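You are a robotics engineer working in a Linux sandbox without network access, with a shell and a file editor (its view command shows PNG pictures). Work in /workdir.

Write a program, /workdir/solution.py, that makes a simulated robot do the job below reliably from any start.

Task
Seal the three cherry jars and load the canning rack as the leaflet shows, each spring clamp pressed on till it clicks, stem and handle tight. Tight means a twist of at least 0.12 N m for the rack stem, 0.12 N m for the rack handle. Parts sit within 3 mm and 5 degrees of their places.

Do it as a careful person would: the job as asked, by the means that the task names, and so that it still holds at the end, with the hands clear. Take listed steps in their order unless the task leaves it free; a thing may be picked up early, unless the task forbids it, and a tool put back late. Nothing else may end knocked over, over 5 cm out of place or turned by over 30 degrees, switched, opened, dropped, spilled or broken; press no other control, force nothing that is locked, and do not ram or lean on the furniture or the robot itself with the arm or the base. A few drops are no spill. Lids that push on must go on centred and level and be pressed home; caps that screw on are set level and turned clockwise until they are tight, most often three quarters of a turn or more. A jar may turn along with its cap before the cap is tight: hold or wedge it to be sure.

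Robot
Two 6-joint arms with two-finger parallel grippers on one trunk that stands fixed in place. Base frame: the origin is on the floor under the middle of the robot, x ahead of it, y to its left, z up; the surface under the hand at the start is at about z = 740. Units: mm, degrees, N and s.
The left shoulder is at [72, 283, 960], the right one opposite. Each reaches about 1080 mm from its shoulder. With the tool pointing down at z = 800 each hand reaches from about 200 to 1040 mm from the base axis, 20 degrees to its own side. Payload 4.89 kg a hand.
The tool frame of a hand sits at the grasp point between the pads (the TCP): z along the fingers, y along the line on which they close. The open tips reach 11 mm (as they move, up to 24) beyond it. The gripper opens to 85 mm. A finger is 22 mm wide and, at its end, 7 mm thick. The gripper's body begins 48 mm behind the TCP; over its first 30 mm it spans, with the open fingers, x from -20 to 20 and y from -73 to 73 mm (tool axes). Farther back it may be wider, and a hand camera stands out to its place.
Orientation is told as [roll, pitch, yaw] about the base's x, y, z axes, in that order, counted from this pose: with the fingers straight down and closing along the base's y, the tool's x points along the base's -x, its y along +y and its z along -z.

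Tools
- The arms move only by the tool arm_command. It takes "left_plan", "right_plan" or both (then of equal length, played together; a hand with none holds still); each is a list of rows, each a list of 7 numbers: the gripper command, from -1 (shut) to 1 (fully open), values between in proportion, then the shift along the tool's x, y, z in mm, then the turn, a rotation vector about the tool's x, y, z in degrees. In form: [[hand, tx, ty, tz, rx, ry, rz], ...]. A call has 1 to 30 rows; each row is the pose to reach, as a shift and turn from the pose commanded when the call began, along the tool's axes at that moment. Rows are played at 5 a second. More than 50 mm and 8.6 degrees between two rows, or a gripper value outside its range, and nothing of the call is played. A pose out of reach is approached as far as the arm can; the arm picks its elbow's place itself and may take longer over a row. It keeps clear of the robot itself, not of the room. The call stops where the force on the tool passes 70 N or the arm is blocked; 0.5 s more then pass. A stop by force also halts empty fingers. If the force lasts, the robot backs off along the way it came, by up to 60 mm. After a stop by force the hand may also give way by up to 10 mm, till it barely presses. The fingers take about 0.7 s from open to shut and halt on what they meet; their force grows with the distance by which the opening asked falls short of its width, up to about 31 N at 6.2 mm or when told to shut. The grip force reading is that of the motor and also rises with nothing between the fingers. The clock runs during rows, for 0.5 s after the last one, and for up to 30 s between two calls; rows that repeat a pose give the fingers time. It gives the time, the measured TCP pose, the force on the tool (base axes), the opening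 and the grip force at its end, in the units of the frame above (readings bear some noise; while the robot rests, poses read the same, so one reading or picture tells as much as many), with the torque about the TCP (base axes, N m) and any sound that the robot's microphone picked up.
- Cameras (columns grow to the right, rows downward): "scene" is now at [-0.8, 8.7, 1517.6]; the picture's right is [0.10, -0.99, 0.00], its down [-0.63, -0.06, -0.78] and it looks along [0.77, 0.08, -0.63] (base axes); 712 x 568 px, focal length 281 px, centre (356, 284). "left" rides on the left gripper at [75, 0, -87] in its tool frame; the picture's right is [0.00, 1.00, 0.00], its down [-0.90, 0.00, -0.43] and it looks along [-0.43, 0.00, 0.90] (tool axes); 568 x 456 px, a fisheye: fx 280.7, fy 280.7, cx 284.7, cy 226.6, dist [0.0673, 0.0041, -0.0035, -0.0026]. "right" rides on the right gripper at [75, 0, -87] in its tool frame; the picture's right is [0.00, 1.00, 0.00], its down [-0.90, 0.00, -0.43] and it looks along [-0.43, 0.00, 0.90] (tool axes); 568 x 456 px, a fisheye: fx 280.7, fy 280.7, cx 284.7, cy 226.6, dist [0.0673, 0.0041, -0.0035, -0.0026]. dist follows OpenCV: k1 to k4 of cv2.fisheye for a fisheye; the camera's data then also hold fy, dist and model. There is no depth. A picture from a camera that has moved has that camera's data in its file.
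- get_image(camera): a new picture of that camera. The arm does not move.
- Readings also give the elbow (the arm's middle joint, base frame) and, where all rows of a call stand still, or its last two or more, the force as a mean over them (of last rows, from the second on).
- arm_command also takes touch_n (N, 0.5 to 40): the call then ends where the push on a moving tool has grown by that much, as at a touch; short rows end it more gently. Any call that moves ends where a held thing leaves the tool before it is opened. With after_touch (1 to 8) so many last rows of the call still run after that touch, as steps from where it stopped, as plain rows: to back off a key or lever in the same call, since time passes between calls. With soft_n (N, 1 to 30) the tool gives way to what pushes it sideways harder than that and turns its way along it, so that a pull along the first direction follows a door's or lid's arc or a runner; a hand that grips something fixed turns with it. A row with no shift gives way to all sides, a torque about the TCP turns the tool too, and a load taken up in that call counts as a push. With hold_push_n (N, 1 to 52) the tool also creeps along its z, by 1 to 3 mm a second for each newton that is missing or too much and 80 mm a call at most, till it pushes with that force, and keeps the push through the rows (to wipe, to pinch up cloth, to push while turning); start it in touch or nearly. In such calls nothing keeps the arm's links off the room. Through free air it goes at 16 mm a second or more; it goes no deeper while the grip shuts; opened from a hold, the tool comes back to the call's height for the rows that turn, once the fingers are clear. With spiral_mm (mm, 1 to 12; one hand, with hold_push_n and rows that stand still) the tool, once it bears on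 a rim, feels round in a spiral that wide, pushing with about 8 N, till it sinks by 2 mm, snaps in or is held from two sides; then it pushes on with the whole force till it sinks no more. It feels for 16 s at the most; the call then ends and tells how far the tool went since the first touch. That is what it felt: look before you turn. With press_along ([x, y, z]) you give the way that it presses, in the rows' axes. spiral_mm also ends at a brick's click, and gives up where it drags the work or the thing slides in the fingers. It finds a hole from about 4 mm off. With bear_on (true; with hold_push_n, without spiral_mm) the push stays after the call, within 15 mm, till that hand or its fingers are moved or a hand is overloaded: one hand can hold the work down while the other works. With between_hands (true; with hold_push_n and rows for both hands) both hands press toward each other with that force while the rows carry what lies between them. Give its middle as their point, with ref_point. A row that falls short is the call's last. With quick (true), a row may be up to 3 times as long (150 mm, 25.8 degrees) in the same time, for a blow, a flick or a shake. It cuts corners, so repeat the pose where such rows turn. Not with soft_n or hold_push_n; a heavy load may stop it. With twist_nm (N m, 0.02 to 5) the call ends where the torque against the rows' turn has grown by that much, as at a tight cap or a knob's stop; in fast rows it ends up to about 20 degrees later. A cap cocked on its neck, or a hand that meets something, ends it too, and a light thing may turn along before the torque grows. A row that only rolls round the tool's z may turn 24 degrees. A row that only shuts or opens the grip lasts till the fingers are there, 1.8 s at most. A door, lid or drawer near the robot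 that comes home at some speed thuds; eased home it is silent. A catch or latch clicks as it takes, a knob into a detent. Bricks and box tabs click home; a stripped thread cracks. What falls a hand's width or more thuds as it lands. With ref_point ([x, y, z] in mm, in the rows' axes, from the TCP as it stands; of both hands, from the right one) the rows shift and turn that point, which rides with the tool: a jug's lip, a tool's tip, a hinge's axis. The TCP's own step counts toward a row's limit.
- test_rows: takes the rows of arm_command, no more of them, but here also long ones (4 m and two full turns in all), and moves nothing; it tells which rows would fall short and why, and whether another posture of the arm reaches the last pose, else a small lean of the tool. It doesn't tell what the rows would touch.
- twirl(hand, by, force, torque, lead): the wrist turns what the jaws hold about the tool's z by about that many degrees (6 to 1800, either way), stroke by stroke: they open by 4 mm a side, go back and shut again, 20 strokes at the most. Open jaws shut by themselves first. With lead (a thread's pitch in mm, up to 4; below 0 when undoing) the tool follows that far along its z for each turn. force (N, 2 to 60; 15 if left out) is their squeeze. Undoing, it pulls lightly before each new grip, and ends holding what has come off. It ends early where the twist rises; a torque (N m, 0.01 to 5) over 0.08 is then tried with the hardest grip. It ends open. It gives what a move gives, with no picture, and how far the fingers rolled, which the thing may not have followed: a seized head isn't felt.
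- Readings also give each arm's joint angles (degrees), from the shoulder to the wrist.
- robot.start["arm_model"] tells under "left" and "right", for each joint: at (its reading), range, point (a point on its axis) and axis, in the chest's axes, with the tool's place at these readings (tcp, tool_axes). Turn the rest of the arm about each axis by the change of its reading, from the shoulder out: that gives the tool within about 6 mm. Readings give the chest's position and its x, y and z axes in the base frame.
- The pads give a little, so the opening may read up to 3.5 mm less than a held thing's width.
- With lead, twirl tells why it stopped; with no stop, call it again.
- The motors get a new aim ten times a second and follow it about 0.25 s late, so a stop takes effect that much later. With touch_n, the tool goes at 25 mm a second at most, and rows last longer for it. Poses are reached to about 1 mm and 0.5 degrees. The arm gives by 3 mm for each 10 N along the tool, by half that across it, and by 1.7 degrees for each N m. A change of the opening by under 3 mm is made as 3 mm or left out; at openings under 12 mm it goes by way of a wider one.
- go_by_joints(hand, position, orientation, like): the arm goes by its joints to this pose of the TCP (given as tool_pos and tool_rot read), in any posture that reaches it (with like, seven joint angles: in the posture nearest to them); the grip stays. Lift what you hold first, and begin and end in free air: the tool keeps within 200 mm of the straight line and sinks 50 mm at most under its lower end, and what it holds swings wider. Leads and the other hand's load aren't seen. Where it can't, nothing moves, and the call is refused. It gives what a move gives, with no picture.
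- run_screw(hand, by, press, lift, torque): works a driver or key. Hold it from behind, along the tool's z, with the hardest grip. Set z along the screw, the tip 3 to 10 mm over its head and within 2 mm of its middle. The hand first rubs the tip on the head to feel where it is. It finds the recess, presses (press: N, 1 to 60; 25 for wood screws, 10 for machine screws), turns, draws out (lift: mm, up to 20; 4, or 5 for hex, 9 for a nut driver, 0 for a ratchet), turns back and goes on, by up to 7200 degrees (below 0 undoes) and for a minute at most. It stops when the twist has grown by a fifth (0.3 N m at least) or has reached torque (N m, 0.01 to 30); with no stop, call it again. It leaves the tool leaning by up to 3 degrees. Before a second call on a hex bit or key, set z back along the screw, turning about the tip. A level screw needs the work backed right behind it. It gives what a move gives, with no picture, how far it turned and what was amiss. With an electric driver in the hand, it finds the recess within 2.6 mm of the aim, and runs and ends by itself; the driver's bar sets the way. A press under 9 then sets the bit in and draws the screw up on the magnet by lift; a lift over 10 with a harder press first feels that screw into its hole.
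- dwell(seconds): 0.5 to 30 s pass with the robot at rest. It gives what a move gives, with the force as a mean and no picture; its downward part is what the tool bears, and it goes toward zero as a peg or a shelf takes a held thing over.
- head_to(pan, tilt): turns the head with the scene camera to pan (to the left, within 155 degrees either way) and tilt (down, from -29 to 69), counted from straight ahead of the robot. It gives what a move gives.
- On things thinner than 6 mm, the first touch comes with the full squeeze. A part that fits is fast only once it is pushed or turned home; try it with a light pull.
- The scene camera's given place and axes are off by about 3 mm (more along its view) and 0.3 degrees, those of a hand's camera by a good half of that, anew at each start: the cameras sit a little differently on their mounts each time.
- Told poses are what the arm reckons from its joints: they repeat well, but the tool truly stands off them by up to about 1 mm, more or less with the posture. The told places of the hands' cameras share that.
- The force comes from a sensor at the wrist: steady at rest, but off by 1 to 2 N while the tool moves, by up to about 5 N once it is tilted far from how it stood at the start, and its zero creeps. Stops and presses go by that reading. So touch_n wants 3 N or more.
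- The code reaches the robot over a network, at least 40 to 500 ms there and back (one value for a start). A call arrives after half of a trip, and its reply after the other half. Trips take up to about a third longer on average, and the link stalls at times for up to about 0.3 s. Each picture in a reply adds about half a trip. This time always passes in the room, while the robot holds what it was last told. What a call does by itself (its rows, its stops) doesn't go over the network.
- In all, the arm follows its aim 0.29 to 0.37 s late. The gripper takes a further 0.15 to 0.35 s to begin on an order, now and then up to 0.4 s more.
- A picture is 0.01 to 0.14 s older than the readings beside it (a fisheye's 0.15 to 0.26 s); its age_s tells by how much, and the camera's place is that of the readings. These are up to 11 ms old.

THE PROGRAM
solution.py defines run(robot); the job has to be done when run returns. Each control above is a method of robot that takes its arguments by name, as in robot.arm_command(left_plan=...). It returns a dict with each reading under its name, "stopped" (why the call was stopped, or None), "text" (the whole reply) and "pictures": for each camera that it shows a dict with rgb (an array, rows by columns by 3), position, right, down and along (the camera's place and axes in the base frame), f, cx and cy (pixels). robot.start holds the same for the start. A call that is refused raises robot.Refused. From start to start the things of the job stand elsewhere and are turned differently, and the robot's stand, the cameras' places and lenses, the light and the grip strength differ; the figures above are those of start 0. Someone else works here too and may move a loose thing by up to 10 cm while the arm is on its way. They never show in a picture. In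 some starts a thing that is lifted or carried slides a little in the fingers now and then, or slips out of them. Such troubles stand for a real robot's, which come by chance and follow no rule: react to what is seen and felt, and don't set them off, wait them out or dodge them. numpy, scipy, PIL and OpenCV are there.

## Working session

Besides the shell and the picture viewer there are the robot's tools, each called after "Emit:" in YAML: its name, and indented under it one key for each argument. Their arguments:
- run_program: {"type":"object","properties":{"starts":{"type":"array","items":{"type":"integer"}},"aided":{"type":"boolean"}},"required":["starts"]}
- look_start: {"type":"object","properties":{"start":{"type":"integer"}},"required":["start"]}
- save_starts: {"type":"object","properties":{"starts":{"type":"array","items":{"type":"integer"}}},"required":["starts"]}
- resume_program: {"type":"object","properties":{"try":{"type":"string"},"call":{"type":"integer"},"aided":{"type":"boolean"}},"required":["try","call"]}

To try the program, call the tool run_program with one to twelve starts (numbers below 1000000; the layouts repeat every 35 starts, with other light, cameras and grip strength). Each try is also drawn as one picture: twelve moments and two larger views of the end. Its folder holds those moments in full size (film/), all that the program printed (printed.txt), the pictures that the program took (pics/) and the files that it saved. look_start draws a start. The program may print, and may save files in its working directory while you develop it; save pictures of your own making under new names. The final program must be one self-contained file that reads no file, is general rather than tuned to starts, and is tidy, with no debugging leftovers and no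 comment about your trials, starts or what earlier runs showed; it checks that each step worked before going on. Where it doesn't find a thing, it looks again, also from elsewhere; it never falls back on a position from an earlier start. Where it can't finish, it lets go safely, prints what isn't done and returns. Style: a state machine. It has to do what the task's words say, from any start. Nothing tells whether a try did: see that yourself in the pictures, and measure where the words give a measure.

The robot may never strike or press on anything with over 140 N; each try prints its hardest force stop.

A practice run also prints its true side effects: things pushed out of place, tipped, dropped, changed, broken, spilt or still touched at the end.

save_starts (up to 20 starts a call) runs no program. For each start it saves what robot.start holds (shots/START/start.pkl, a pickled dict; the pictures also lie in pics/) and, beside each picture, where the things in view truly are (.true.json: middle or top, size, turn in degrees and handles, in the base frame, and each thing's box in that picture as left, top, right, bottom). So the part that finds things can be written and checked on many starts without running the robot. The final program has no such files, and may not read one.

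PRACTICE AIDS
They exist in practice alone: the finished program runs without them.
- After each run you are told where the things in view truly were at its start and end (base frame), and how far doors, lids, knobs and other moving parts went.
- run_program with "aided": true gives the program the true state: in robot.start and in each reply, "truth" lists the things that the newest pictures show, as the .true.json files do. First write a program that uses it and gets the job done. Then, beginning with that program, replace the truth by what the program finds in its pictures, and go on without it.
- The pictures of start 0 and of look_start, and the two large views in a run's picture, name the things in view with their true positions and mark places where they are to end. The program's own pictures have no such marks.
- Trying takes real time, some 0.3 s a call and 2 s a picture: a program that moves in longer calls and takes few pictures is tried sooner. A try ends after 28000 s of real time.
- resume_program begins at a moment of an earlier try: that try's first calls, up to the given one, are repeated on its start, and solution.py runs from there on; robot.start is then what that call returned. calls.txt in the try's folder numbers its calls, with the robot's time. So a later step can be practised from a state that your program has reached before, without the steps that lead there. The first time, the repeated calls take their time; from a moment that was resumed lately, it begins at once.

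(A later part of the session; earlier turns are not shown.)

```bash
cd /workdir && cat src/10_head.py src/20_arm.py src/30_camera.py
```

```text
"""Seal three cherry jars and load the canning rack.

Lengths are in mm, angles in degrees, forces in N, all in the robot's base frame.
"""
import math
from collections import Counter
from dataclasses import dataclass, field, replace
from enum import Enum
from functools import lru_cache
from itertools import product

import cv2
import numpy as np
from scipy import ndimage
from scipy.optimize import least_squares, linprog
from scipy.spatial.transform import Rotation

# --------------------------------------------------------------------------- geometry

X, Y, Z = np.eye(3)
FINGERS_DOWN = np.diag([-1.0, 1.0, -1.0])


def vec(*values):
    return np.array(values, float)


def unit(v):
    return v / (np.linalg.norm(v, axis=-1, keepdims=True) + 1e-12)


def heading(angle):
    """The level unit vector at this angle from the base's x."""
    return vec(math.cos(math.radians(angle)), math.sin(math.radians(angle)), 0)


def bearing(v):
    return math.degrees(math.atan2(v[1], v[0]))


def wrap(angle, period=360):
    return (angle + period / 2) % period - period / 2


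def at_height(p, z):
    return vec(p[0], p[1], z)


def apart(p, q):
    """The level distance between two points."""
    return math.hypot(p[0] - q[0], p[1] - q[1])


def turn(axis, angle):
    return Rotation.from_rotvec(np.asarray(axis, float) * angle, degrees=True).as_matrix()


def turn_vector(R):
    return Rotation.from_matrix(R).as_rotvec(degrees=True)


def angle_between(a, b):
    return math.degrees(math.acos(np.clip(unit(a) @ unit(b), -1, 1)))


def angle_apart(R, Q):
    """The angle of the rotation between two orientations."""
    return math.degrees(math.acos(np.clip((np.sum(R * Q) - 1) / 2, -1, 1)))


def swing(a, b):
    """The shortest rotation that takes direction a to direction b."""
    return turn(unit(np.cross(a, b)), angle_between(a, b))


def tool_axes(yaw, lean=0.0, toward=0.0):
    """Fingers down at this yaw, then leant so that they point toward that bearing."""
    return turn(heading(toward - 90), lean) @ turn(Z, yaw) @ FINGERS_DOWN


class Failed(Exception):
    """A step did not work out; the state machine decides what to try next."""


# --------------------------------------------------------------------------- arms

CAMERA_ON_TOOL = vec(75, 0, -87)
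ROLL_LIMIT = 172
OPEN = 85
STILL = np.zeros(3), np.zeros(3)


def tip_reach(opening):
    """How far the fingertips reach beyond the TCP."""
    return float(np.interp(opening, [0, 22, 40, 60, 75, 85], [24.3, 24, 22.3, 18.8, 14.6, 11]))


class Arm:
    """One arm: its kinematics, straight moves, gripper and camera."""

    def __init__(self, robot, side):
        self.robot, self.side = robot, side
        self.sign = 1 if side == 'left' else -1
        self.base = vec(60, 420 * self.sign, 960)
        self.lens = np.zeros(6)
        self.load = self.hold = None     # what the hand holds, in the tool's frame, and by which hold
        self.width, self.clicks = OPEN, 0
        self.read(robot.start)

    def read(self, reply):
        def value(name):
            return np.array(reply[f'{self.side}_{name}'], float)
        self.p = value('tool_pos')
        self.R = Rotation.from_euler('xyz', value('tool_rot'), degrees=True).as_matrix() @ FINGERS_DOWN
        self.force, self.moment = value('contact_force'), value('moment')
        self.opening, self.squeeze = float(value('opening')), float(value('finger_force'))
        self.stopped = reply.get('stopped') or ''
        self.clicks += 'snap' in reply.get('text', '').partition('heard')[2]

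    def wrist(self, p, along):
        """The first wrist joint's place, the arm's span to it, and the axis of the second."""
        centre = p - 242 * along - self.base
        azimuth = bearing(centre) + self.sign * math.degrees(math.asin(min(1, 134 / math.hypot(*centre[:2]))))
        axis = unit(np.cross(along, heading(azimuth + 90)))
        joint = centre - 100 * axis
        return joint + self.base, math.hypot(joint @ heading(azimuth), joint[2]), axis

    def roll(self, p, R):
        axis = self.wrist(p, R[:, 2])[2]
        return math.degrees(math.atan2(axis @ R[:, 1], -axis @ R[:, 0]))

    def with_roll(self, p, along, roll):
        axis = self.wrist(p, along)[2]
        return np.column_stack([-axis, np.cross(axis, along), along]) @ turn(Z, roll)

    def reaches(self, p, R, spare=0.0):
        joint, span, _ = self.wrist(p, R[:, 2])
        return (260 < span < 808 - spare and joint[2] > TABLE + 100
                and abs(self.roll(p, R)) < ROLL_LIMIT - spare / 4)

    def play(self, poses, **options):
        """Plays rows given as (shift, turn vector) in the tool's axes."""
        grip = float(np.clip(self.width / 42.5 - 1, -1, 1))
        rows = [[grip, *map(float, shift), *map(float, spin)] for shift, spin in poses]
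        self.read(self.robot.arm_command(**{f'{self.side}_plan': rows}, **options))
        if self.load and 'left the tool' in self.stopped:
            name, self.load = self.load.kind.name, None
            raise Failed(f'the {name} slipped out of the fingers')

    def line(self, start, end, step):
        """Poses along the straight line between two poses, on which the wrist rolls within its range."""
        rolls = self.roll(*start), self.roll(*end)
        tilt = turn_vector(swing(start[1][:, 2], end[1][:, 2]))
        count = max(1, math.ceil(np.linalg.norm(end[0] - start[0]) / step))
        while True:
            poses = [start]
            for t in np.arange(1, count + 1) / count:
                q = start[0] + t * (end[0] - start[0])
                poses.append((q, self.with_roll(q, turn(tilt, t) @ start[1][:, 2], np.interp(t, [0, 1], rolls))))
            widest = max(angle_apart(a[1], b[1]) for a, b in zip(poses, poses[1:]))
            if widest < 8.3:
                return poses[1:]
            count = math.ceil(count * widest / 8.2)

    def glide(self, p, R=None, step=45, rest=0, **options):
        """Goes straight to a pose. Returns False if a stop ended the move."""
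        R = self.R if R is None else R
        for _ in range(8):
            poses = self.line((self.p, self.R), (p, R), step)
            last = len(poses) <= 20
            poses = poses[:20] + [poses[-1]] * (rest if last else 0)
            self.play([(self.R.T @ (q - self.p), turn_vector(self.R.T @ Q)) for q, Q in poses], **options)
            if self.stopped:
                return False
            if np.linalg.norm(poses[-1][0] - self.p) > 25:
                break
            if last:
                return True
        raise Failed(f'the {self.side} arm does not reach {np.round(p)}')

    def move(self, p, R=None, **options):
        """Goes straight to a pose through free air."""
        if not self.glide(p, R, **options):
            raise Failed(f'the {self.side} arm was stopped: {self.stopped}')

    def line_up(self, p, R, tolerance=0.35):
        """Nudges the tool until it stands right over a point, as the joints stick a little."""
        for _ in range(10):
            if apart(self.p, p) < tolerance and angle_apart(self.R, R) < 0.7:
                break
            self.move(self.p + 0.7 * (p - self.p), R if angle_apart(self.R, R) > 0.5 else None)

    def feel_down(self, p, R, step=2.0, force=4.0):
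        """Goes down to a pose, and tells whether a touch ended that."""
        return not self.glide(p, R, step, touch_n=force)

    def press(self, force):
        """Presses down, drawing back a little because the arm stretches under the load."""
        back = -0.08 * force * unit(at_height(self.p - self.base, 0)) @ self.R
        self.play([(share * back, np.zeros(3)) for share in np.minimum(np.arange(1, 13) / 5, 1)], hold_push_n=force)

    def jaws(self, width):
        self.width = width
        if width > 0:
            self.load = None
        self.play([STILL] * 2)

    def picture(self):
        return Picture(self.robot.get_image(camera=self.side)['pictures'][self.side], self)

    @property
    def held(self):
        return self.load.carried_by(self.p, self.R)


# --------------------------------------------------------------------------- pictures

TABLE = 740.0
BOARD_TOP = TABLE + 8


def box(xs, ys, zs):
    return np.array([(x, y, z) for x in xs for y in ys for z in zs], float)


def finger_shapes(opening):
    """The corners of the pads and links of both fingers, in the tool's frame."""
    tip, face = tip_reach(opening), opening / 2
    pad = box((-11, 11), (face, face + 8), (tip - 38, tip))
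    links = np.vstack([box((-14, 14), (face - 1, face + 31), (tip - 58, tip - 35)), box((-20, 20), (8, 68), (-80,))])
    return [shape * (1, side, 1) for shape in (pad, links) for side in (1, -1)]


class Picture:
    """A picture of a hand's fisheye camera, with the part that the gripper leaves free."""

    def __init__(self, data, arm):
        self.arm, self.tool_p, self.tool_R = arm, arm.p, arm.R
        self.rgb = data['rgb']
        self.told_position = vec(*data['position'])
        self.told_axes = np.array([data['right'], data['down'], data['along']], float)
        self.focal = vec(data['f'], data.get('fy', data['f']))
        self.centre, self.distortion = vec(data['cx'], data['cy']), data['dist']
        self.mount(arm.lens)
        rows, columns = np.indices(self.rgb.shape[:2])
        free = ((np.hypot(columns - data['cx'], rows - data['cy']) < 305) & (rows < 380)).astype(np.uint8)
        for shape in finger_shapes(arm.opening):
            corners = self.project(arm.p + shape @ arm.R.T)
            cv2.fillConvexPoly(free, cv2.convexHull(corners.astype(np.int32)), 0)
        self.free = cv2.erode(free, np.ones((9, 9)), borderType=cv2.BORDER_CONSTANT, borderValue=0)
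        self.brightness = float(np.percentile(self.rgb.max(2)[self.free > 0], 70))

    def mount(self, lens):
        """Corrects the told camera pose by a shift and a turn in the camera's own axes."""
        self.position = self.told_position + lens[:3] @ self.told_axes
        self.axes = turn(lens[3:6], 1) @ self.told_axes

    def project(self, points):
        q = (points - self.position) @ self.axes.T
        radius = np.hypot(q[..., 0], q[..., 1]) + 1e-9
        theta = np.minimum(np.arctan2(radius, q[..., 2]), 1.5)
        k, t2 = self.distortion, theta * theta
        bent = theta * (1 + t2 * (k[0] + t2 * (k[1] + t2 * (k[2] + t2 * k[3]))))
        return self.centre + self.focal * q[..., :2] * (bent / radius)[..., None]

    def colours(self, pixels):
        """The colours at a two-dimensional array of pixel positions."""
        return cv2.remap(self.rgb.astype(np.float32), pixels.astype(np.float32), None, cv2.INTER_CUBIC).clip(0, 255)

    def shows(self, pixels):
        columns = np.clip(np.rint(pixels[..., 0]), 0, self.free.shape[1] - 1).astype(int)
        rows = np.clip(np.rint(pixels[..., 1]), 0, self.free.shape[0] - 1).astype(int)
        return self.free[rows, columns] > 0


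class Map:
    """A level grid onto which pictures are projected; its rows run along x, its columns along y."""

    def __init__(self, low, high, cell):
        self.low, self.cell = vec(*low[:2]), cell
        self.shape = tuple(np.ceil((vec(*high[:2]) - self.low) / cell).astype(int))
        self.xy = self.low + np.moveaxis(np.indices(self.shape), 0, -1) * cell

    def fuse(self, pictures, z, cue):
        """The mean of cue(top-down colours, picture) over the pictures, near and steep views counting most."""
        points = np.dstack([self.xy, np.full(self.shape, z)])
        total, weights = 0, np.full(self.shape + (1,), 0.02, np.float32)
        for picture in pictures:
            pixels = picture.project(points)
            sight = points - picture.position
            steepness = np.abs(sight[..., 2]) / np.linalg.norm(sight, axis=2)
            weight = (picture.shows(pixels) * steepness ** 6).astype(np.float32)[..., None]
            if weight.max() > 0.02:
                total = total + weight * np.atleast_3d(cue(picture.colours(pixels), picture))
                weights += weight
        return (total / weights).astype(np.float32)

    def match(self, layers, template, yaws):
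        """Slides a template over the layers. Returns the best score of each cell and its yaw.

        template(yaw) gives level offsets and, for each, the layer to read.
        """
        pad = math.ceil(max(np.abs(template(yaw)[0]).max() for yaw in yaws) / self.cell) + 1
        padded = [np.pad(layers[..., k], pad) for k in range(layers.shape[2])]
        best, best_yaw = np.full(self.shape, -1e9, np.float32), np.zeros(self.shape, np.float32)
        for yaw in yaws:
            offsets, channels = template(yaw)
            score = np.zeros(self.shape, np.float32)
            for (i, j), k in zip(np.rint(offsets[:, :2] / self.cell).astype(int) + pad, channels):
                score += padded[k][i:i + self.shape[0], j:j + self.shape[1]]
            score /= len(offsets)
            best_yaw[score > best] = yaw
            np.maximum(best, score, out=best)
        return best, best_yaw

    def peaks(self, score, spacing, floor, count):
        """The cells of the highest peaks that stand at least `spacing` apart."""
        score, found = score.copy(), []
        while len(found) < count and score.max() > floor:
            cell = np.unravel_index(score.argmax(), score.shape)
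            found.append(cell)
            score[np.linalg.norm(self.xy - self.xy[cell], axis=2) < spacing] = -1e9
        return found


def ramp(value, low, high):
    return np.clip((value - low) / (high - low), 0, 1)


def log_ratio(rgb, a, b):
    return np.log((rgb[..., a] + 8) / (rgb[..., b] + 8))


def blur(image, sigma):
    return cv2.GaussianBlur(image, (0, 0), sigma)
```

```bash
cd /workdir && cat src/40_fit.py src/45_parts.py src/50_rack.py
```

```text
# --------------------------------------------------------------------------- fitting shapes to edges
#
# A cue turns colour profiles, taken across a contour from the inside outward,
# into the strength of the edge that the contour should show.

def change(profiles):
    return profiles[:, 2:-6] - profiles[:, 6:-2]


def level_of(profiles):
    return profiles.mean((1, 2))[:, None] + 25


def any_edge(rgb):
    return np.linalg.norm(change(rgb), axis=2) / level_of(rgb) / 0.13


def faint_edge(rgb):
    return any_edge(rgb) * 2.4


def dark_inside(rgb):
    return -change(rgb[..., 1]) / level_of(rgb) / 0.16


def orange_inside(rgb):
    return change(rgb[..., 0] - rgb[..., 1]) / level_of(rgb) / 0.10


def wood_inside(rgb):
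    return change(rgb @ np.float32([1, -0.7, -0.3])) / level_of(rgb) / 0.02


def bright_line(rgb):
    grey = rgb @ np.float32([0.15, 0.3, 0.55])
    sides = grey[:, :-8], grey[:, 8:]
    return (grey[:, 4:-4] - 0.3 * np.minimum(*sides) - 0.7 * np.maximum(*sides)) / level_of(rgb) / 0.06


def circle(radius, z, count=36, start=0.0):
    return np.array([at_height(radius * heading(start + 360 * k / count), z) for k in range(count)])


def lathe(*profile, count=24):
    return np.vstack([circle(radius, z, count) for radius, z in profile])


def along(corners, spacing, closed=False):
    """Evenly spaced points on a polyline, and its direction at each."""
    corners = np.vstack([corners, corners[:1]]) if closed else np.asarray(corners, float)
    legs = np.diff(corners, axis=0)
    ends = np.concatenate([[0], np.cumsum(np.linalg.norm(legs, axis=1))])
    count = max(1, round(ends[-1] / spacing))
    stations = (np.arange(count) + 0.5) * ends[-1] / count
    leg = np.searchsorted(ends, stations) - 1
    return corners[leg] + unit(legs[leg]) * (stations - ends[leg])[:, None], unit(legs[leg])


class Line:
    """A contour fixed on a part. Its inside lies to the left, as seen from above the part."""

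    def __init__(self, corners, cue, closed=True, spacing=4.0, facing=None):
        self.points, self.tangents = along(corners, spacing, closed)
        self.cue, self.facing = cue, facing

    def seen_from(self, eye):
        rays = unit(self.points - eye)
        across = np.cross(rays, self.tangents) * (1 if eye[2] > self.points[0, 2] else -1)
        keep = np.linalg.norm(across, axis=1) > 0.45
        if self.facing is not None:
            keep &= -rays @ self.facing > 0.55
        return self.points[keep], unit(across[keep])


class Outline:
    """The silhouette of a convex solid, without the stretch that another solid covers."""

    def __init__(self, corners, cue, spacing=4.0, hidden_by=None):
        self.corners, self.cue, self.spacing, self.hidden_by = corners, cue, spacing, hidden_by

    def seen_from(self, eye):
        middle = self.corners.mean(0)
        view = swing(middle - eye, Z + 1e-6 * X)

        def flat(points):
            q = (points - eye) @ view.T
            return (q[:, :2] / q[:, 2:] * 1000).astype(np.float32)

        hull = cv2.convexHull(flat(self.corners), returnPoints=False)[:, 0]
        points, tangents = along(self.corners[hull], self.spacing, closed=True)
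        across = np.cross(unit(points - eye), tangents)
        keep = np.linalg.norm(across, axis=1) > 0.45
        if self.hidden_by is not None:
            cover = cv2.convexHull(flat(self.hidden_by))
            keep &= np.array([cv2.pointPolygonTest(cover, tuple(map(float, q)), True) < -3 for q in flat(points)])
        across *= np.sign(np.sum(across * (points - middle), axis=1, keepdims=True))
        return points[keep], unit(across[keep])


@dataclass
class Hold:
    """A way to take a part, in the part's own frame."""
    point: tuple                # lies midway between the pads
    width: float
    depths: tuple               # how far the fingertips go below the point, best first
    across: tuple = ()          # the ways the fingers may close; none for any way round the axis
    gap: float = 7.0            # room left between each pad and the part
    lean: float = 55.0          # how far the fingers may lean
    mounts: bool = True         # whether the part can go onto the rack from this hold
    asides: tuple = (0,)        # how far off the middle the open fingers may stand, to drag the part as they shut

    @property
    def opening(self):
        return self.width + 2 * self.gap


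@dataclass(eq=False)
class Kind:
    """A kind of part, described about the middle of its foot as it stands upright."""
    name: str
    contours: list
    skin: np.ndarray
    middle: np.ndarray
    holds: list = field(default_factory=list)
    least_score: float = 0.3


@dataclass(eq=False)
class Thing:
    kind: Kind
    p: np.ndarray
    R: np.ndarray
    score: float = 0.0

    def place(self, points):
        return self.p + points @ self.R.T

    def moved(self, shift=0.0, spin=np.eye(3)):
        """A copy that is turned about its middle and shifted."""
        return Thing(self.kind, self.middle + shift + spin @ (self.p - self.middle), spin @ self.R, self.score)

    def within(self, p, R):
        """A copy that is told in the frame of a hand or of the rack."""
        return Thing(self.kind, (self.p - p) @ R, R.T @ self.R)

    def carried_by(self, p, R):
        """The reverse of within."""
        return Thing(self.kind, p + R @ self.p, R @ self.R)

    @property
    def middle(self):
        return self.place(self.kind.middle)

    @property
    def tilt(self):
        return angle_between(self.R[:, 2], Z)

    @property
    def yaw(self):
        return bearing(self.R[:, 0])


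def edge_candidates(thing, picture, reach):
    """For each visible contour point: its place, its outward direction, and the edges found along that."""
    eye = (picture.position - thing.p) @ thing.R
    pixel = np.linalg.norm(eye - thing.kind.middle) / picture.focal[0]
    half = math.ceil(reach / pixel * 2) + 5
    steps = np.arange(-half, half + 1) * pixel / 2
    found = []
    for contour in thing.kind.contours:
        points, outward = contour.seen_from(eye)
        points, outward = thing.place(points), outward @ thing.R.T
        keep = picture.shows(picture.project(points))
        if not keep.any():
            continue
        points, outward = points[keep], outward[keep]
        sideways = np.cross(outward, unit(points - picture.position))[:, None] * pixel * 1.3
        line = points[:, None] + outward[:, None] * steps[:, None]
        raw = contour.cue(sum(picture.colours(picture.project(line + k * sideways)) for k in (-1, 0, 1)) / 3)
        before, here, after = raw[:, :-2], raw[:, 1:-1], raw[:, 2:]
        peak = (here > before) & (here >= after) & (here > 0) & picture.shows(picture.project(line[:, 5:-5]))
        offsets = steps[5:-5] + pixel / 4 * peak * (after - before) / np.maximum(2 * here - before - after, 1e-6)
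        found.append((points, outward, offsets, peak * here ** 2 / (here ** 2 + 1)))
    if not found:
        return None
    return (*(np.concatenate(part) for part in zip(*found)), max(0.55, 0.8 * pixel))


def agreement(thing, pictures):
    """How much of the thing's contours the pictures show where they should be, from 0 to 1."""
    total, count = 0.0, 10
    for picture in pictures:
        candidates = edge_candidates(thing, picture, 3)
        if candidates:
            _, _, offsets, strengths, width = candidates
            total += (strengths * np.exp(-0.5 * (offsets / width) ** 2)).max(1).sum()
            count += len(offsets)
    return float(total / count)


def fit(thing, pictures, slack, reach=8.0, axes=np.eye(3)):
    """Moves a thing until its contours lie on the pictures' edges.

    slack tells how far it may be off: three shifts and three turns, along the given axes.
    """
    start = thing
    stiffness = np.diag(1 / np.square(np.concatenate([slack[:3], np.radians(slack[3:])])))
    for spread in (reach / 2, reach / 4, reach / 8):
        views = [view for view in (edge_candidates(thing, p, max(3, 2.2 * spread)) for p in pictures) if view]
        rows = [np.hstack([outward @ axes, np.cross(points - thing.middle, outward) @ axes])
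                for points, outward, *_ in views]
        drift = np.concatenate([(thing.middle - start.middle) @ axes, np.radians(turn_vector(thing.R @ start.R.T)) @ axes])
        x = np.zeros(6)
        for sigma in np.geomspace(spread, spread / 2, 7):
            normal, pull = stiffness.copy(), -stiffness @ drift
            for jacobian, (_, _, offsets, strengths, width) in zip(rows, views):
                near = strengths * np.exp(-0.5 * ((offsets - (jacobian @ x)[:, None]) / max(sigma, width)) ** 2)
                weight = 0.35 / (width ** 2 + 0.25 * sigma ** 2) / (near.sum(1) + 0.25)
                normal += (jacobian.T * near.sum(1) * weight) @ jacobian
                pull += jacobian.T @ ((near * offsets).sum(1) * weight)
            x = np.linalg.solve(normal, pull)
        thing = thing.moved(axes @ x[:3], turn(axes @ x[3:], math.degrees(1)))
    thing.score = agreement(thing, pictures)
    return thing


# --------------------------------------------------------------------------- the parts' shapes

def solid(*profile):
    """Points on the surface of a turned part, close enough together for collision checks."""
    outline, _ = along([(radius, 0, z) for radius, z in profile], 3)
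    stations = [(radius, z) for radius, _, z in outline] + list(profile)
    return np.vstack([circle(radius, z, max(1, round(radius * 1.8))) for radius, z in stations])


def filled(xs, ys, zs, spacing=3):
    return box(*(np.linspace(low, high, math.ceil((high - low) / spacing) + 1) for low, high in (xs, ys, zs)))


def make_jar():
    body = (24, 0), (26, 3), (26, 62)
    contours = [Outline(lathe((24, 4), (24, 57)), dark_inside),
                Line(circle(18.5, 68), dark_inside, spacing=3, facing=Z),
                Outline(lathe(*body), any_edge, hidden_by=lathe((28, 63), (28, 66))),
                Outline(lathe((28, 63), (28, 66)), any_edge),
                Outline(lathe((21.5, 66), (21.5, 74)), any_edge, hidden_by=lathe((28, 63), (28, 66)))]
    skin = solid((0, 0), *body, (28, 63), (28, 66), (21.5, 66), (21.5, 74), (0, 74))
    holds = [Hold((0, 0, 64.5), 56, (19,), lean=20), Hold((0, 0, 33), 52, (16,), gap=9, mounts=False)]
    return Kind('jar', contours, skin, 35 * Z, holds, 0.3)


def make_ring():
    rim = [at_height(28 * heading(angle), 2) for angle in np.linspace(11, 349, 36)]
    tab = [(27.5, -5, 2), (36, -5, 2), (36, 5, 2), (27.5, 5, 2)]
    contours = [Line(rim, orange_inside, closed=False), Line(circle(22.5, 2)[::-1], orange_inside),
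                Line(tab, orange_inside, closed=False, spacing=1.2)]
    skin = np.vstack([solid((22.5, 0), (28, 0), (28, 2), (22.5, 2)), filled((28, 36), (-5, 5), (0, 2))])
    return Kind('ring', contours, skin, 1 * Z, [Hold((43.5, 0, 1), 10, (4.5, -0.3), (Y,), gap=6, lean=12)], 0.35)


def make_lid():
    contours = [Outline(lathe((28, 0.5), (28, 10), count=36), faint_edge, spacing=2.5),
                Line(circle(21.75, 5.5), faint_edge, spacing=8)]
    holds = [Hold((0, 0, 6), 56, (3.5, 1.5), gap=6, lean=20)]
    return Kind('lid', contours, solid((22, 0), (28, 0), (28, 11), (0, 11)), 6 * Z, holds, 0.3)


def make_clamp():
    half = [(6, 26), (16, 33.5), (24, 33.5), (29.5, 27), (29.5, 9), (27.3, 6), (30, 0)]
    profile = np.array([(-x, 0, z) for x, z in half[::-1]] + [(x, 0, z) for x, z in half], float)
    contours = []
    for side in (Y, -Y):
        contours += [Line(profile + 7 * side, bright_line, closed=False, spacing=2, facing=side),
                     Line(profile + 7 * side, any_edge, closed=False, spacing=6, facing=-side),
                     Line(profile[3:-3] + 7 * side, any_edge, closed=False, spacing=2.5, facing=Z)]
    contours += [Line([corner - 7 * Y, corner + 7 * Y], any_edge, closed=False, facing=Z) for corner in profile[3:-3]]
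    strip = np.vstack([along(profile, 2.5)[0], profile])
    lying = dict(depths=(5, 2.5, 0), gap=5, mounts=False, asides=(0, -2.5, 2.5))
    holds = [Hold((0, 0, 28), 14, (4, 1), (Y,), gap=6, lean=20),
             Hold((0, 0, 15), 59.5, across=(X,), **lying),
             Hold((0, 0, 28), 4.5, across=(Z,), lean=20, **lying),
             *(Hold((0, 0, z), 59.5, across=(X,), **lying) for z in (25, 33)),
             *(Hold((x, 0, 13), 3, across=(X,), lean=12, **lying) for x in (-28.5, 28.5)),
             *(Hold((x, 0, 17), 34, across=(unit(vec(-x, 0, 140)),), lean=12, **lying) for x in (-26, 26))]
    return Kind('clamp', contours, np.vstack([strip + y * Y for y in np.linspace(-7, 7, 5)]), 21 * Z, holds, 0.34)


def make_wheel():
    contours = [Outline(lathe((60, 0), (60, 3.5), count=48), any_edge, spacing=6),
                Line(circle(49.5, 2, 48)[::-1], any_edge, spacing=8),
                Line(circle(12, 11.5), any_edge, spacing=3), Line(circle(4.2, 12), any_edge, spacing=2)]
    spokes = []
    for angle in range(0, 360, 60):
        for side in (-2.5, 2.5):
            contours.append(Line(np.array([(17, side, 2.5), (46, side, 2.5)]) @ turn(Z, angle).T, any_edge, False, 6))
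        spokes.append(filled((12, 50), (-2.5, 2.5), (0, 3.5)) @ turn(Z, angle).T)
    skin = np.vstack([solid((50, 0), (60, 0), (60, 3.5), (50, 3.5)), solid((12, 0), (12, 12), (4, 12)), *spokes])
    return Kind('wheel', contours, skin, 3 * Z, [Hold((0, 0, 8.5), 24, (3,), gap=6, lean=20)], 0.45)


def make_handle():
    knob, neck = ((9.5, 11), (19.4, 18), (19.4, 29), (16.5, 32)), ((9, 0), (9, 12))
    contours = [Outline(lathe(*knob), dark_inside, 2.5, hidden_by=lathe(*neck)),
                Outline(lathe(*neck), dark_inside, 2, hidden_by=lathe(*knob))]
    return Kind('handle', contours, solid((4, 0), neck[0], *knob, (0, 32)), 21 * Z, [Hold((0, 0, 23.5), 39, (9.5, 6))], 0.42)


def make_stem():
    hexagon = np.vstack([circle(11.2, z, 6) for z in (52, 87)])
    thread = lathe((4, 87), (4, 107.5), count=12)
    contours = [Outline(hexagon, dark_inside, 2, hidden_by=thread), Outline(thread, any_edge, 2.5, hidden_by=hexagon)]
    skin = solid((6, 0), (6, 52), (10.5, 52), (10.5, 87), (4, 87), (4, 108), (0, 108))
    holds = [Hold((0, 0, 69), 20, (16, 7), tuple(heading(angle) for angle in (30, 90, 150)))]
    return Kind('stem', contours, skin, 58 * Z, holds, 0.42)


def with_shaft(stem):
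    """The stem as it shows when it is out of its socket."""
    hexagon = stem.contours[0].corners
    shaft = [Outline(lathe((6, 10), (6, 52)), any_edge, 3, hidden_by=hexagon),
             Outline(lathe((7.5, 0), (7.5, 10)), any_edge, 1, hidden_by=lathe((6, 10), (6, 52)))]
    return replace(stem, contours=stem.contours + shaft)


def make_board(blocks=()):
    def rectangle(x, y, length, width, z):
        return np.array([(x + a * length / 2, y + b * width / 2, z) for a, b in ((-1, -1), (1, -1), (1, 1), (-1, 1))])
    top = rectangle(0, 0, 299, 260, 8)
    contours = [Line(top, wood_inside, spacing=10)] + [Line(rectangle(x, 75, 27.5, 52, 33.5), any_edge) for x in blocks]
    return Kind('board', contours, top, 8 * Z)


BLOCKS_AT, SOCKET_AT = (-110, -55, 0), vec(100, 75, 8)
BOARD_FACE = filled((-150, 150), (-130, 130), (8, 8), 2)
RAILS = np.vstack([filled((x - 26, x + 26), (y - 3, y + 3), (16, 16), 2) for x in (-100, 0, 100) for y in (-13, 13)])
HOLDERS = np.vstack([solid((13, 33.5), (0, 33.5)) + at_height(SOCKET_AT, 0),
                     *(filled((x - 14, x + 14), (49, 101), (33.5, 33.5)) for x in BLOCKS_AT)])

JAR, RING, LID, CLAMP = make_jar(), make_ring(), make_lid(), make_clamp()
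WHEEL, HANDLE, STEM = make_wheel(), make_handle(), make_stem()
BARE_STEM = with_shaft(STEM)
BOARD, PARTS_BOARD = make_board(), make_board(BLOCKS_AT)


# --------------------------------------------------------------------------- the rack

PLATE_TOP = TABLE + 7
SEATS = circle(54, 0, 3)
RACK_HOLES = np.array([radius * heading(60 + 120 * k + angle) for k in range(3)
                       for radius, angle in ((40, 0), (60, 0), (80, 0), (78, 13), (78, -13))])


def make_rack():
    """The rack's frame lies in the middle of its plate's top, with x toward a seat."""
    collar = solid((27, 11), (30.5, 11))
    skin = np.vstack([solid((95, -7), (95, 0), (0, 0)), solid((4, 17), (0, 17)), *(collar + seat for seat in SEATS)])
    return Kind('rack', [], skin, 0 * Z, [Hold((0, 0, 10), 8, (4,), gap=5.5, lean=20)])


RACK = make_rack()


def spot_rack(pictures, low, high):
    """Searches an area for the pattern of the rack's dark holes."""
    grid = Map(low, high, 2.0)

    def dark_spots(rgb, _):
        grey = rgb.mean(2)
        closed = cv2.morphologyEx(blur(grey, 0.7), cv2.MORPH_CLOSE, np.ones((9, 9)))
        return ramp(1 - blur(grey, 1.0) / (closed + 5), 0.1, 0.5)

    spots = blur(grid.fuse(pictures, PLATE_TOP, dark_spots), 0.7)
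    spots -= blur(spots, 5)
    score, yaws = grid.match(spots[..., None], lambda yaw: (RACK_HOLES @ turn(Z, yaw).T, [0] * 15), range(120, 240, 2))
    cell = np.unravel_index(score.argmax(), score.shape)
    return posed(RACK, at_height(grid.xy[cell], PLATE_TOP), float(yaws[cell])) if score[cell] > 0.12 else None


def hole_pixels(picture, rack):
    """The numbers and pixel positions of those holes that the picture shows whole."""
    patch = np.moveaxis(np.indices((49, 49)) - 24, 0, -1) * 0.4
    radius = np.linalg.norm(patch, axis=2)
    numbers, pixels = [], []
    for number, hole in enumerate(rack.place(RACK_HOLES)):
        for _ in range(4):
            seen = picture.project(hole + np.dstack([patch, 0 * radius]))
            grey = picture.colours(seen).mean(2)
            plate, dark = np.median(grey[(radius > 7) & (radius < 9)]), np.percentile(grey[radius < 7], 15)
            weight = ramp((plate - grey) / (plate - dark + 1e-6), 0.3, 0.7) * (radius < 7.5)
            hole = hole + at_height((patch * weight[..., None]).sum((0, 1)) / (weight.sum() + 1e-6), 0)
        misfit = np.abs(weight - ramp(-radius, -5.4, -4.6)).sum() * 0.16
        if picture.shows(seen).all() and dark < 0.8 * plate and misfit < 17:
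            numbers.append(number)
            pixels.append(picture.project(hole))
    return numbers, np.array(pixels).reshape(-1, 2)


def fit_rack(pictures, rack, calibrate=False):
    """Fits the rack to its holes, and on request the camera's mount too. None if too few holes agree."""
    arm = pictures[0].arm
    lens = arm.lens
    for _ in range(2):
        sightings = [hole_pixels(picture, rack) for picture in pictures]
        if sum(len(numbers) for numbers, _ in sightings) < 4:
            return None

        def misses(x):
            holes = posed(RACK, x[:3], x[3]).place(RACK_HOLES)
            if calibrate:
                for picture in pictures:
                    picture.mount(x[4:])
            errors = [(picture.project(holes[numbers]) - pixels).ravel()
                      for picture, (numbers, pixels) in zip(pictures, sightings)]
            priors = [(x[2] - PLATE_TOP) * 0.6], x[4:7] * 0.25, x[7:] * 2.5
            return np.concatenate([*errors, *priors])

        result = least_squares(misses, [*rack.p, rack.yaw, *(lens if calibrate else [])], loss='soft_l1', f_scale=0.4)
        rack, lens = posed(RACK, result.x[:3], result.x[3]), result.x[4:]
    errors = np.linalg.norm(misses(result.x)[:-7 if calibrate else -1].reshape(-1, 2), axis=1)
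    if (errors < 1.6).sum() < max(4, 0.6 * len(errors)):
        return None
    if calibrate:
        arm.lens = lens
    return rack
```

```bash
cd /workdir && cat src/55_find.py src/60_plan.py
```

```text
# --------------------------------------------------------------------------- finding the parts

LEVEL = 4, 4, 0.05, 0.1, 0.1, 5     # the slack of a thing whose height and tilt are known


def surface(boards, points):
    """The height of the table, of a board or of the rings' rails under each point."""
    height = np.full(points.shape[:-1], TABLE)
    for board in boards:
        x, y, _ = np.moveaxis((points - board.p) @ board.R, -1, 0)
        height[(np.abs(x) < 150) & (np.abs(y) < 130)] = BOARD_TOP
        if board.kind is BOARD:
            height[(np.abs(x) < 130) & (np.abs(wrap(x, 100)) < 27) & (np.abs(np.abs(y) - 13) < 3)] = BOARD_TOP + 8
    return height


def settle(thing, boards):
    """Lets a thing sink and tip until it rests on the table and boards."""
    for _ in range(4):
        skin = thing.place(thing.kind.skin)
        arms, gaps = skin - thing.middle, skin[:, 2] - surface(boards, skin)
        low = gaps < gaps.min() + 14
        rise = np.column_stack([np.ones(low.sum()), arms[low, :2], -arms[low, :2]])
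        x = linprog([1, 0.6, 0.6, 0.6, 0.6], -rise, gaps[low], bounds=[(None, None)] + [(0, 0.15)] * 4).x
        slope = x[1:3] - x[3:]
        thing = thing.moved(x[0] * Z, turn(vec(slope[1], -slope[0], 0), math.degrees(1)))
        if np.abs(slope).max() < 0.01:
            break
    return thing


def posed(kind, middle, yaw=0.0, tilt=0.0):
    """A part with its middle at a point, tipped about its own x and turned to a yaw."""
    R = turn(Z, yaw) @ turn(X, tilt)
    return Thing(kind, middle - R @ kind.middle, R)


def best_views(pictures, point, count):
    """The nearest pictures that show a point and its surroundings."""
    def cost(picture):
        hidden = 1 - picture.shows(picture.project(point + circle(30, 0, 8))).mean()
        return np.linalg.norm(picture.position - point) * (1 + hidden)
    return sorted(pictures, key=cost)[:count]


def spot_boards(pictures):
    """The boards to the left and to the right, found by their wooden colour and their size."""
    grid = Map((450, -750), (1200, 800), 4.0)
    warmth = blur(grid.fuse(pictures, BOARD_TOP, lambda rgb, _: log_ratio(rgb, 0, 1) + 0.3 * log_ratio(rgb, 1, 2)), 0.8)
    falls = np.dstack([shifted(warmth, -dx, -dy) - shifted(warmth, dx, dy) for dx, dy in ((1, 0), (0, 1), (-1, 0), (0, -1))])
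    layers = np.clip(falls / 0.05, -1, 1)
    points, tangents = along(BOARD.skin * (1, 1, 0), 12, closed=True)

    def template(yaw):
        return points @ turn(Z, yaw).T, [round(bearing(tangent) / 90 - 1) % 4 for tangent in tangents]

    score, yaws = grid.match(layers, template, range(-20, 21))
    boards = [posed(BOARD, at_height(grid.xy[cell], BOARD_TOP), float(yaws[cell])) for cell in grid.peaks(score, 300, 0.4, 2)]
    boards = [fit(board, best_views(pictures, board.p, 4), (20, 20, 0.1, 0.1, 0.1, 10), 14) for board in boards]
    if len(boards) < 2 or min(board.score for board in boards) < 0.2:
        return None
    left, right = sorted(boards, key=lambda board: -board.p[1])
    right = Thing(PARTS_BOARD, right.p, right.R)
    return [left, fit(right, best_views(pictures, right.place(vec(-55, 75, 0)), 4), (5, 5, 0.1, 0.1, 0.1, 3), 6)]


def redness(rgb, _):
    red = log_ratio(rgb, 0, 1)
    return ramp(red, 0.25, 0.6) * ramp(red - 1.6 * log_ratio(rgb, 1, 2), -0.25, 0.1)


def orangeness(rgb, _):
    red = log_ratio(rgb, 0, 1)
    return ramp(red - 0.3 * log_ratio(rgb, 1, 2), 0.13, 0.3) * ramp(log_ratio(rgb, 1, 2), 0.12, 0.3)


def blueness(rgb, _):
    return ramp(log_ratio(rgb, 2, 1) + 0.5 * log_ratio(rgb, 2, 0), 0.1, 0.45)


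def blackness(rgb, picture):
    return ramp(-rgb.max(2) / picture.brightness, -0.42, -0.24)


def steeliness(rgb, _):
    return ramp(log_ratio(rgb, 2, 1), -0.4, -0.1)


def directed(derivative):
    """A cue with one layer for each 22.5 degrees of direction across a contour."""
    def cue(rgb, _):
        return np.dstack([derivative(rgb, *heading(22.5 * k)[:2].tolist()) for k in range(8)])
    return cue


def shifted(image, dx, dy):
    return cv2.warpAffine(image, np.float32([[1, 0, -dy], [0, 1, -dx]]), image.shape[1::-1], borderMode=cv2.BORDER_REPLICATE)


def crisp_edge(rgb, dx, dy):
    def slope(u, v, span):
        return shifted(rgb, u * span, v * span) - shifted(rgb, -u * span, -v * span)
    across = np.linalg.norm(slope(dx, dy, 1) - 0.25 * slope(dx, dy, 3.5), axis=2)
    excess = (across - np.linalg.norm(slope(-dy, dx, 1), axis=2) * 0.7) / (blur(rgb.mean(2), 3) + 25)
    return ramp(excess, 0, 0.05)


def thin_line(rgb, dx, dy):
    grey = rgb @ np.float32([0.15, 0.3, 0.55])
    grey = (grey + shifted(grey, -dy, dx) + shifted(grey, dy, -dx)) / 3
    sides = np.maximum(shifted(grey, 2 * dx, 2 * dy), shifted(grey, -2 * dx, -2 * dy))
    return ramp((grey - sides) / (blur(grey, 3) + 25), 0.005, 0.09)


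def contour_template(points, tangents):
    def template(yaw):
        angles = np.degrees(np.arctan2(tangents[:, 1], tangents[:, 0])) + yaw + 90
        return points @ turn(Z, yaw).T, np.rint(angles / 22.5).astype(int) % 8
    return template


def region_template(inside, outside):
    """Colour that is to be found at some points (layer 0) and missed at others (layer 1)."""
    return lambda yaw: (np.vstack([inside, outside]) @ turn(Z, yaw).T, [0] * len(inside) + [1] * len(outside))


def spot(kind, pictures, low, high, allowed):
    """Places in an area where a part of this kind may be, best first, each as (point, yaw, score)."""
    grid = Map(low, high, 1.25 if kind in (LID, CLAMP) else 2.0)

    def colour(cue, z, inside, outside, yaws=(0,)):
        layer = blur(grid.fuse(pictures, z, cue), 0.7)
        return grid.match(np.dstack([layer, -layer]), region_template(inside, outside), yaws)

    def contour(derivative, z, points, tangents, yaws):
        layers = blur(grid.fuse(pictures, z, directed(derivative)), 0.6)
        return grid.match(layers - layers.mean(2, keepdims=True), contour_template(points, tangents), yaws)

    if kind is JAR:
        searches = [(z, colour(redness, z, lathe((5, 0), (10, 0), (15, 0)), circle(42, 0))) for z in (767, 800)]
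    elif kind is RING:
        searches = [(z, colour(orangeness, z, circle(25.3, 0), lathe((17, 0), (34, 0), count=18))) for z in (745, 757)]
    elif kind is WHEEL:
        searches = [(748, colour(blueness, 748, circle(55, 0), circle(66, 0)))]
    elif kind is HANDLE:
        searches = [(765, colour(blackness, 765, lathe((5, 0), (10, 0), (15, 0)), circle(32, 0, 72)))]
    elif kind is STEM:
        searches = [(z, colour(blackness, z, lathe((4, 0), (8, 0)), circle(22, 0, 48))) for z in (755, 812)]
    elif kind is LID:
        searches = [(z, contour(crisp_edge, z, *along(circle(28, 0), 3, True), (0,))) for z in (747, 755)]
    else:
        lying = posed(CLAMP, np.zeros(3), 0, 90)
        edge = CLAMP.contours[0]
        shape = lying.place(edge.points), edge.tangents @ lying.R.T
        searches = [(z, contour(thin_line, z, *shape, range(0, 360, 5))) for z in (754, 762)]
        strip, beside = filled((-26, 26), (-3, 3), (0, 0)), filled((-26, 26), (0, 0), (0, 0))
        beside = np.vstack([beside + y * Y for y in (-14, -12, 12, 14)])
        score, yaws = colour(steeliness, 779, strip, beside, range(0, 180, 10))
        searches.append((779, (score * 0.6, yaws)))
    found = []
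    for z, (score, yaws) in searches:
        score = np.where(allowed(np.dstack([grid.xy, np.full(grid.shape, z)])), score, -1)
        found += [(at_height(grid.xy[cell], z), float(yaws[cell]), float(score[cell]))
                  for cell in grid.peaks(score, 25, 0.01, 12)]
    return sorted(found, key=lambda place: -place[2])


def guesses(kind, point, yaw, boards):
    """The ways in which a part may stand or lie near a point."""
    def resting(yaws, tilt):
        return [settle(posed(kind, point, angle, tilt), boards) for angle in yaws]

    def near_edges(tilt, step):
        """Beside a board's edge, a small shift decides whether the part tips over it."""
        found = resting([yaw], tilt)
        for angle in range(0, 360, 90):
            other = settle(posed(kind, point + step * heading(angle), yaw, tilt), boards)
            if all(angle_between(other.R[:, 2], thing.R[:, 2]) + angle_between(other.R[:, 1], thing.R[:, 1]) > 7
                   or abs(other.middle[2] - thing.middle[2]) > 4 for thing in found):
                found.append(other)
        return found

    if kind is JAR:
        return near_edges(0, 14) + resting(range(0, 360, 30), 90)
    if kind is HANDLE:
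        return near_edges(0, 6) + resting([0], 180) + resting(range(0, 360, 40), 60)
    if kind is LID:
        return near_edges(0, 6)
    if kind is WHEEL:
        return resting(range(0, 60, 8), 0)
    if kind is RING:
        return [posed(kind, at_height(point, z), angle) for angle in range(0, 360, 15)
                for z in {float(surface(boards, point)) + 1, BOARD_TOP + 9}]
    if kind is STEM:
        if point[2] < 780:
            return resting(range(0, 360, 20), 90)
        return [posed(kind, at_height(point, BOARD_TOP + 58), angle) for angle in (0, 20, 40)]
    if point[2] < 770:
        return near_edges(90, 6)
    return [posed(kind, at_height(point, surface(boards, point) + 22), yaw + angle) for angle in (-10, 0, 10)]


def refit(thing, pictures, boards, reach=4):
    """Fits a loose thing anew, resting on what is under it wherever the pictures allow that."""
    free = fit(thing, pictures, (reach, reach, 2, 4, 4, 8), reach)
    if thing.kind is STEM and free.tilt < 15:
        return fit(posed(STEM, at_height(free.middle, BOARD_TOP + 58), free.yaw), pictures, LEVEL, 8)
    rested = settle(free, boards)
    if abs(rested.middle[2] - free.middle[2]) > 7 or angle_apart(rested.R, free.R) > 10:
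        return free
    rested = fit(rested, pictures, LEVEL, 5)
    return rested if rested.score > 0.8 * free.score else free


def examine(kind, point, yaw, pictures, boards, reach=12):
    """The pose near a point that explains the pictures best."""
    def rough(guess):
        return fit(guess, pictures, (reach, reach, 2, 4, 4, 15), reach)

    best = max(map(rough, guesses(kind, point, yaw, boards)), key=score_of)
    if kind is JAR and best.tilt > 45:
        turned = best.moved(0, turn(Z, 180))
        others = [rough(jar.moved(step * jar.R[:, 2])) for jar in (best, turned) for step in (-12, 0, 12)]
        best = max([best] + others, key=score_of)
    return refit(best, pictures, boards)


def score_of(thing):
    return thing.score


def footprint(thing):
    """How near to a thing's middle no other thing's middle can be."""
    return {RACK: 100, WHEEL: 62, JAR: 40, RING: 40, LID: 40}.get(thing.kind, 19)


def find(kind, count, pictures, boards, others):
    """Up to so many parts of a kind that the pictures show on the table, apart from the other things."""
    low, high = work_area(boards, pictures[0].arm)

    def allowed(points):
        free = ~in_leaflet(boards, points)
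        for other in others:
            for core in other.place(np.outer((12, 37, 62), Z)) if other.kind is JAR else [other.middle]:
                free &= np.linalg.norm((points - core)[..., :2], axis=-1) > footprint(other)
        return free

    places = [(point, yaw) for point, yaw, _ in spot(kind, pictures, low, high, allowed)]
    if kind is CLAMP:
        places = [(boards[1].place(vec(x, 75, 39)), boards[1].yaw + 90) for x in BLOCKS_AT] + places[:33]
    elif kind is STEM:
        places = [(boards[1].place(SOCKET_AT + 64 * Z), 0)] + places[:8]
    else:
        places = places[:2 * count + 2]
    found = []
    for point, yaw in places:
        sure = [thing for thing in found if thing.score > kind.least_score + 0.15]
        if len(sure) < count and all(apart(point, thing.middle) > footprint(thing) for thing in sure):
            thing = examine(kind, point, yaw, best_views(pictures, point, 3), boards)
            if thing.score > kind.least_score and allowed(thing.middle):
                found.append(thing)
                found.sort(key=score_of, reverse=True)
                found = [a for k, a in enumerate(found) if all(apart(a.middle, b.middle) > footprint(b) for b in found[:k])]
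    return found[:count]


def work_area(boards, arm):
    """The corners of the stretch of table on which an arm's parts may lie."""
    board = boards[arm.side == 'right']
    ys = sorted((board.p[1] + 280 * arm.sign, board.p[1] - 400 * arm.sign))
    return vec(board.p[0] - 370, ys[0]), vec(board.p[0] + 275, ys[1])


def in_leaflet(boards, points):
    """Whether points lie where the leaflet stands, behind the gap between the boards."""
    middle = (boards[0].p + boards[1].p) / 2
    return (points[..., 0] > middle[0] + 165) & (np.abs(points[..., 1] - middle[1]) < 235)


# --------------------------------------------------------------------------- planning

@lru_cache(maxsize=None)
def finger_points(opening):
    tip, face = tip_reach(opening), opening / 2
    finger = np.vstack([filled((-11, 11), (face, face + 7.5), (tip - 12, tip)),
                        filled((-11, 11), (face, face + 14), (tip - 36, tip - 12), 5)])
    return np.vstack([finger, finger * (1, -1, 1)])


@lru_cache(maxsize=None)
def hand_points(opening):
    """The fingers' links, the gripper's body, its housing and its camera."""
    tip, face = tip_reach(opening), opening / 2
    links = np.vstack([filled((-17, 17), (face, face + reach), (tip - up, tip - up), 9)
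                       for up, reach in ((32, 19), (41, 25), (50, 30), (59, 34))])
    return np.vstack([links, links * (1, -1, 1), filled((-20, 20), (-73, 73), (-78, -48), 12),
                      filled((-58, 40), (-42, 42), (-190, -78), 15), filled((55, 97), (-20, 20), (-120, -80), 12)])


TALLEST = TABLE + 128
WRIST_BALL = lathe((0, -62), (22, -58), (42, -46), (56, -26), (62, 0), count=18)


def bulk_points(arm, p, R, opening):
    """The hand without its fingers, and the wrist, at a pose."""
    joints = p - 242 * R[:, 2], arm.wrist(p, R[:, 2])[0]
    return np.vstack([p + hand_points(opening) @ R.T, *(joint + WRIST_BALL for joint in joints)])


class Relief:
    """The height of whatever stands on the table, on a millimetre grid."""

    LOW, SHAPE = vec(250, -800), (1050, 1650)

    def __init__(self, boards, things):
        self.heights = np.full(self.SHAPE, TABLE if boards else TALLEST, np.float32)
        self.widened = {}
        if boards:
            middle = (boards[0].p + boards[1].p) / 2
            leaflet = filled((0, 200), (-225, 225), (0, 0), 2.5)
            leaflet[:, 2] = np.minimum(2 * leaflet[:, 0], 280)
            points = np.vstack([leaflet + middle + 160 * X, boards[0].place(RAILS), boards[1].place(HOLDERS),
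                                *(board.place(BOARD_FACE) for board in boards),
                                *(thing.place(thing.kind.skin) for thing in things)])
            np.maximum.at(self.heights, self.cells(points), points[:, 2])

    def cells(self, points):
        return tuple(np.clip(np.rint(points[:, :2] - self.LOW).astype(int), 0, np.array(self.SHAPE) - 1).T)

    def headroom(self, points, margin):
        """The least height of the points over all that lies within a margin of them."""
        if margin not in self.widened:
            disc = cv2.getStructuringElement(cv2.MORPH_ELLIPSE, (2 * margin + 1,) * 2)
            self.widened[margin] = cv2.dilate(self.heights, disc)
        return float((points[:, 2] - self.widened[margin][self.cells(points)]).min())

    def room(self, arm, p, R, hold):
        """How far the fingers keep from other things as the hand comes down to a pose; 0 if it can't."""
        if not (arm.reaches(p, R, 6) and arm.reaches(p + 70 * Z, R)):
            return 0
        if self.headroom(bulk_points(arm, p, R, hold.opening), 8) < 4:
            return 0
        fingers = p + np.vstack([finger_points(hold.opening), finger_points(hold.width)]) @ R.T
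        return next((margin for margin in (8, 5, 3, 2) if self.headroom(fingers, margin) > 1.1), 0)


@dataclass
class Grip:
    """A pose of the tool for taking a part, and how the part then lies in the hand."""
    hold: Hold
    p: np.ndarray
    R: np.ndarray
    load: Thing
    cost: float


def closing_ways(thing, hold):
    """Level directions in which the fingers may close, each with the part's direction that it lines up."""
    axis = thing.R[:, 2]
    if hold.across:
        ways = [sign * thing.R @ across for across in hold.across for sign in (1, -1)]
        return [(unit(at_height(way, 0)), way) for way in ways if abs(way[2]) < 0.55]
    first = bearing(axis) + 90 if 2 < thing.tilt < 178 else 0
    levels = [heading(first + angle) for angle in range(0, 360, 15)]
    return [(level, unit(level - axis * (level @ axis))) for level in levels if abs(level @ axis) < 0.25]


def grips(arm, thing, relief):
    """All the ways in which an arm can take a thing, best first."""
    found = []
    for rank, hold in enumerate(thing.kind.holds):
        point = thing.place(vec(*hold.point))
        for closing, way in closing_ways(thing, hold):
            R_held = swing(way, closing) @ thing.R
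            held = Thing(thing.kind, point - R_held @ hold.point, R_held)
            for lean in (0, 6, -6, 12, -12, 20, -20, 28, -28, 35, -35, 45, -45, 55, -55):
                if abs(lean) > hold.lean:
                    break
                down = turn(closing, lean) @ -Z
                R = np.column_stack([np.cross(closing, down), closing, down])
                for aside, (shallower, depth) in product(hold.asides, enumerate(hold.depths)):
                    past = (depth - 11 * abs(math.sin(math.radians(lean)))) / -down[2]
                    p = point + (past - tip_reach(hold.width)) * down
                    room = relief.room(arm, p + aside * closing, R, hold)
                    if room:
                        cost = (60 / room + 0.5 * abs(lean) + 2 * angle_between(way, closing) + 4 * rank + 8 * shallower
                                + 3 * abs(aside) + 0.03 * abs(arm.roll(p, R) - arm.roll(arm.p, arm.R)))
                        found.append(Grip(hold, p + aside * closing, R, held.within(p, R), cost))
                        break
    return sorted(found, key=lambda grip: grip.cost)


def tool_for(load, goal):
    """The tool's pose at which what it holds has the goal's pose."""
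    R = goal.R @ load.R.T
    return goal.p - R @ load.p, R


def stood_on(load, place, up):
    """Poses, at all yaws, in which a load rests on a place with this direction of its own pointing up."""
    R = swing(FINGERS_DOWN @ load.R @ up, Z) @ FINGERS_DOWN @ load.R
    thing = Thing(load.kind, np.zeros(3), R)
    thing = thing.moved(place - at_height(thing.middle, thing.place(thing.kind.skin)[:, 2].min()))
    return [thing.moved(0, turn(Z, yaw)) for yaw in range(0, 360, 20)]


def lean_at(load, goal):
    return angle_between(tool_for(load, goal)[1][:, 2], -Z)


def best_goal(arm, load, hold, goals, relief):
    """That one of several poses to which a load is brought most easily; None if there is no room at any."""
    options = []
    for goal in goals:
        p, R = tool_for(load, goal)
        room = relief.room(arm, p, R, hold) if abs(R[2, 1]) < 0.2 and lean_at(load, goal) < 62 else 0
        if room:
            roll = arm.roll(p, R)
            cost = 60 / room + 0.03 * abs(roll - arm.roll(arm.p, arm.R)) + 0.1 * max(0, abs(roll) - 130)
            options.append((cost + 0.3 * lean_at(load, goal) + 0.1 * max(0, 900 - arm.wrist(p, R[:, 2])[0][2]), goal))
    return min(options, key=lambda option: option[0])[1] if options else None


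def view_pose(arm, point, relief, distance, yaw=None):
    """A pose from which the hand's camera looks down on a point, near to a yaw if one is wanted."""
    wanted = bearing(-arm.R[:, 0]) if yaw is None else yaw
    options = []
    for offset in range(-180, 180, 20):
        for lean in range(0, 40, 5):
            R = tool_axes(wanted + offset, lean, bearing(point - arm.base))
            p = point - distance * R @ vec(-0.14, 0, 0.99) - R @ CAMERA_ON_TOOL
            p = p + Z * max(0, 16 - relief.headroom(carried_points(arm, p, R), 14))
            if arm.reaches(p, R, 4):
                options.append((lean + 0.12 * abs(offset) + 0.1 * p[2] + 0.03 * abs(arm.roll(p, R)), p, R))
                break
    if not options:
        raise Failed(f'the {arm.side} camera cannot be brought over {np.round(point)}')
    return min(options, key=lambda option: option[0])[1:]


def carried_points(arm, p, R):
    """All that moves with the tool, at a pose."""
    opening = round(arm.opening)
    own = [finger_points(opening)] + ([arm.load.place(arm.load.kind.skin)] if arm.load else [])
    return np.vstack([bulk_points(arm, p, R, opening), p + np.vstack(own) @ R.T])
```

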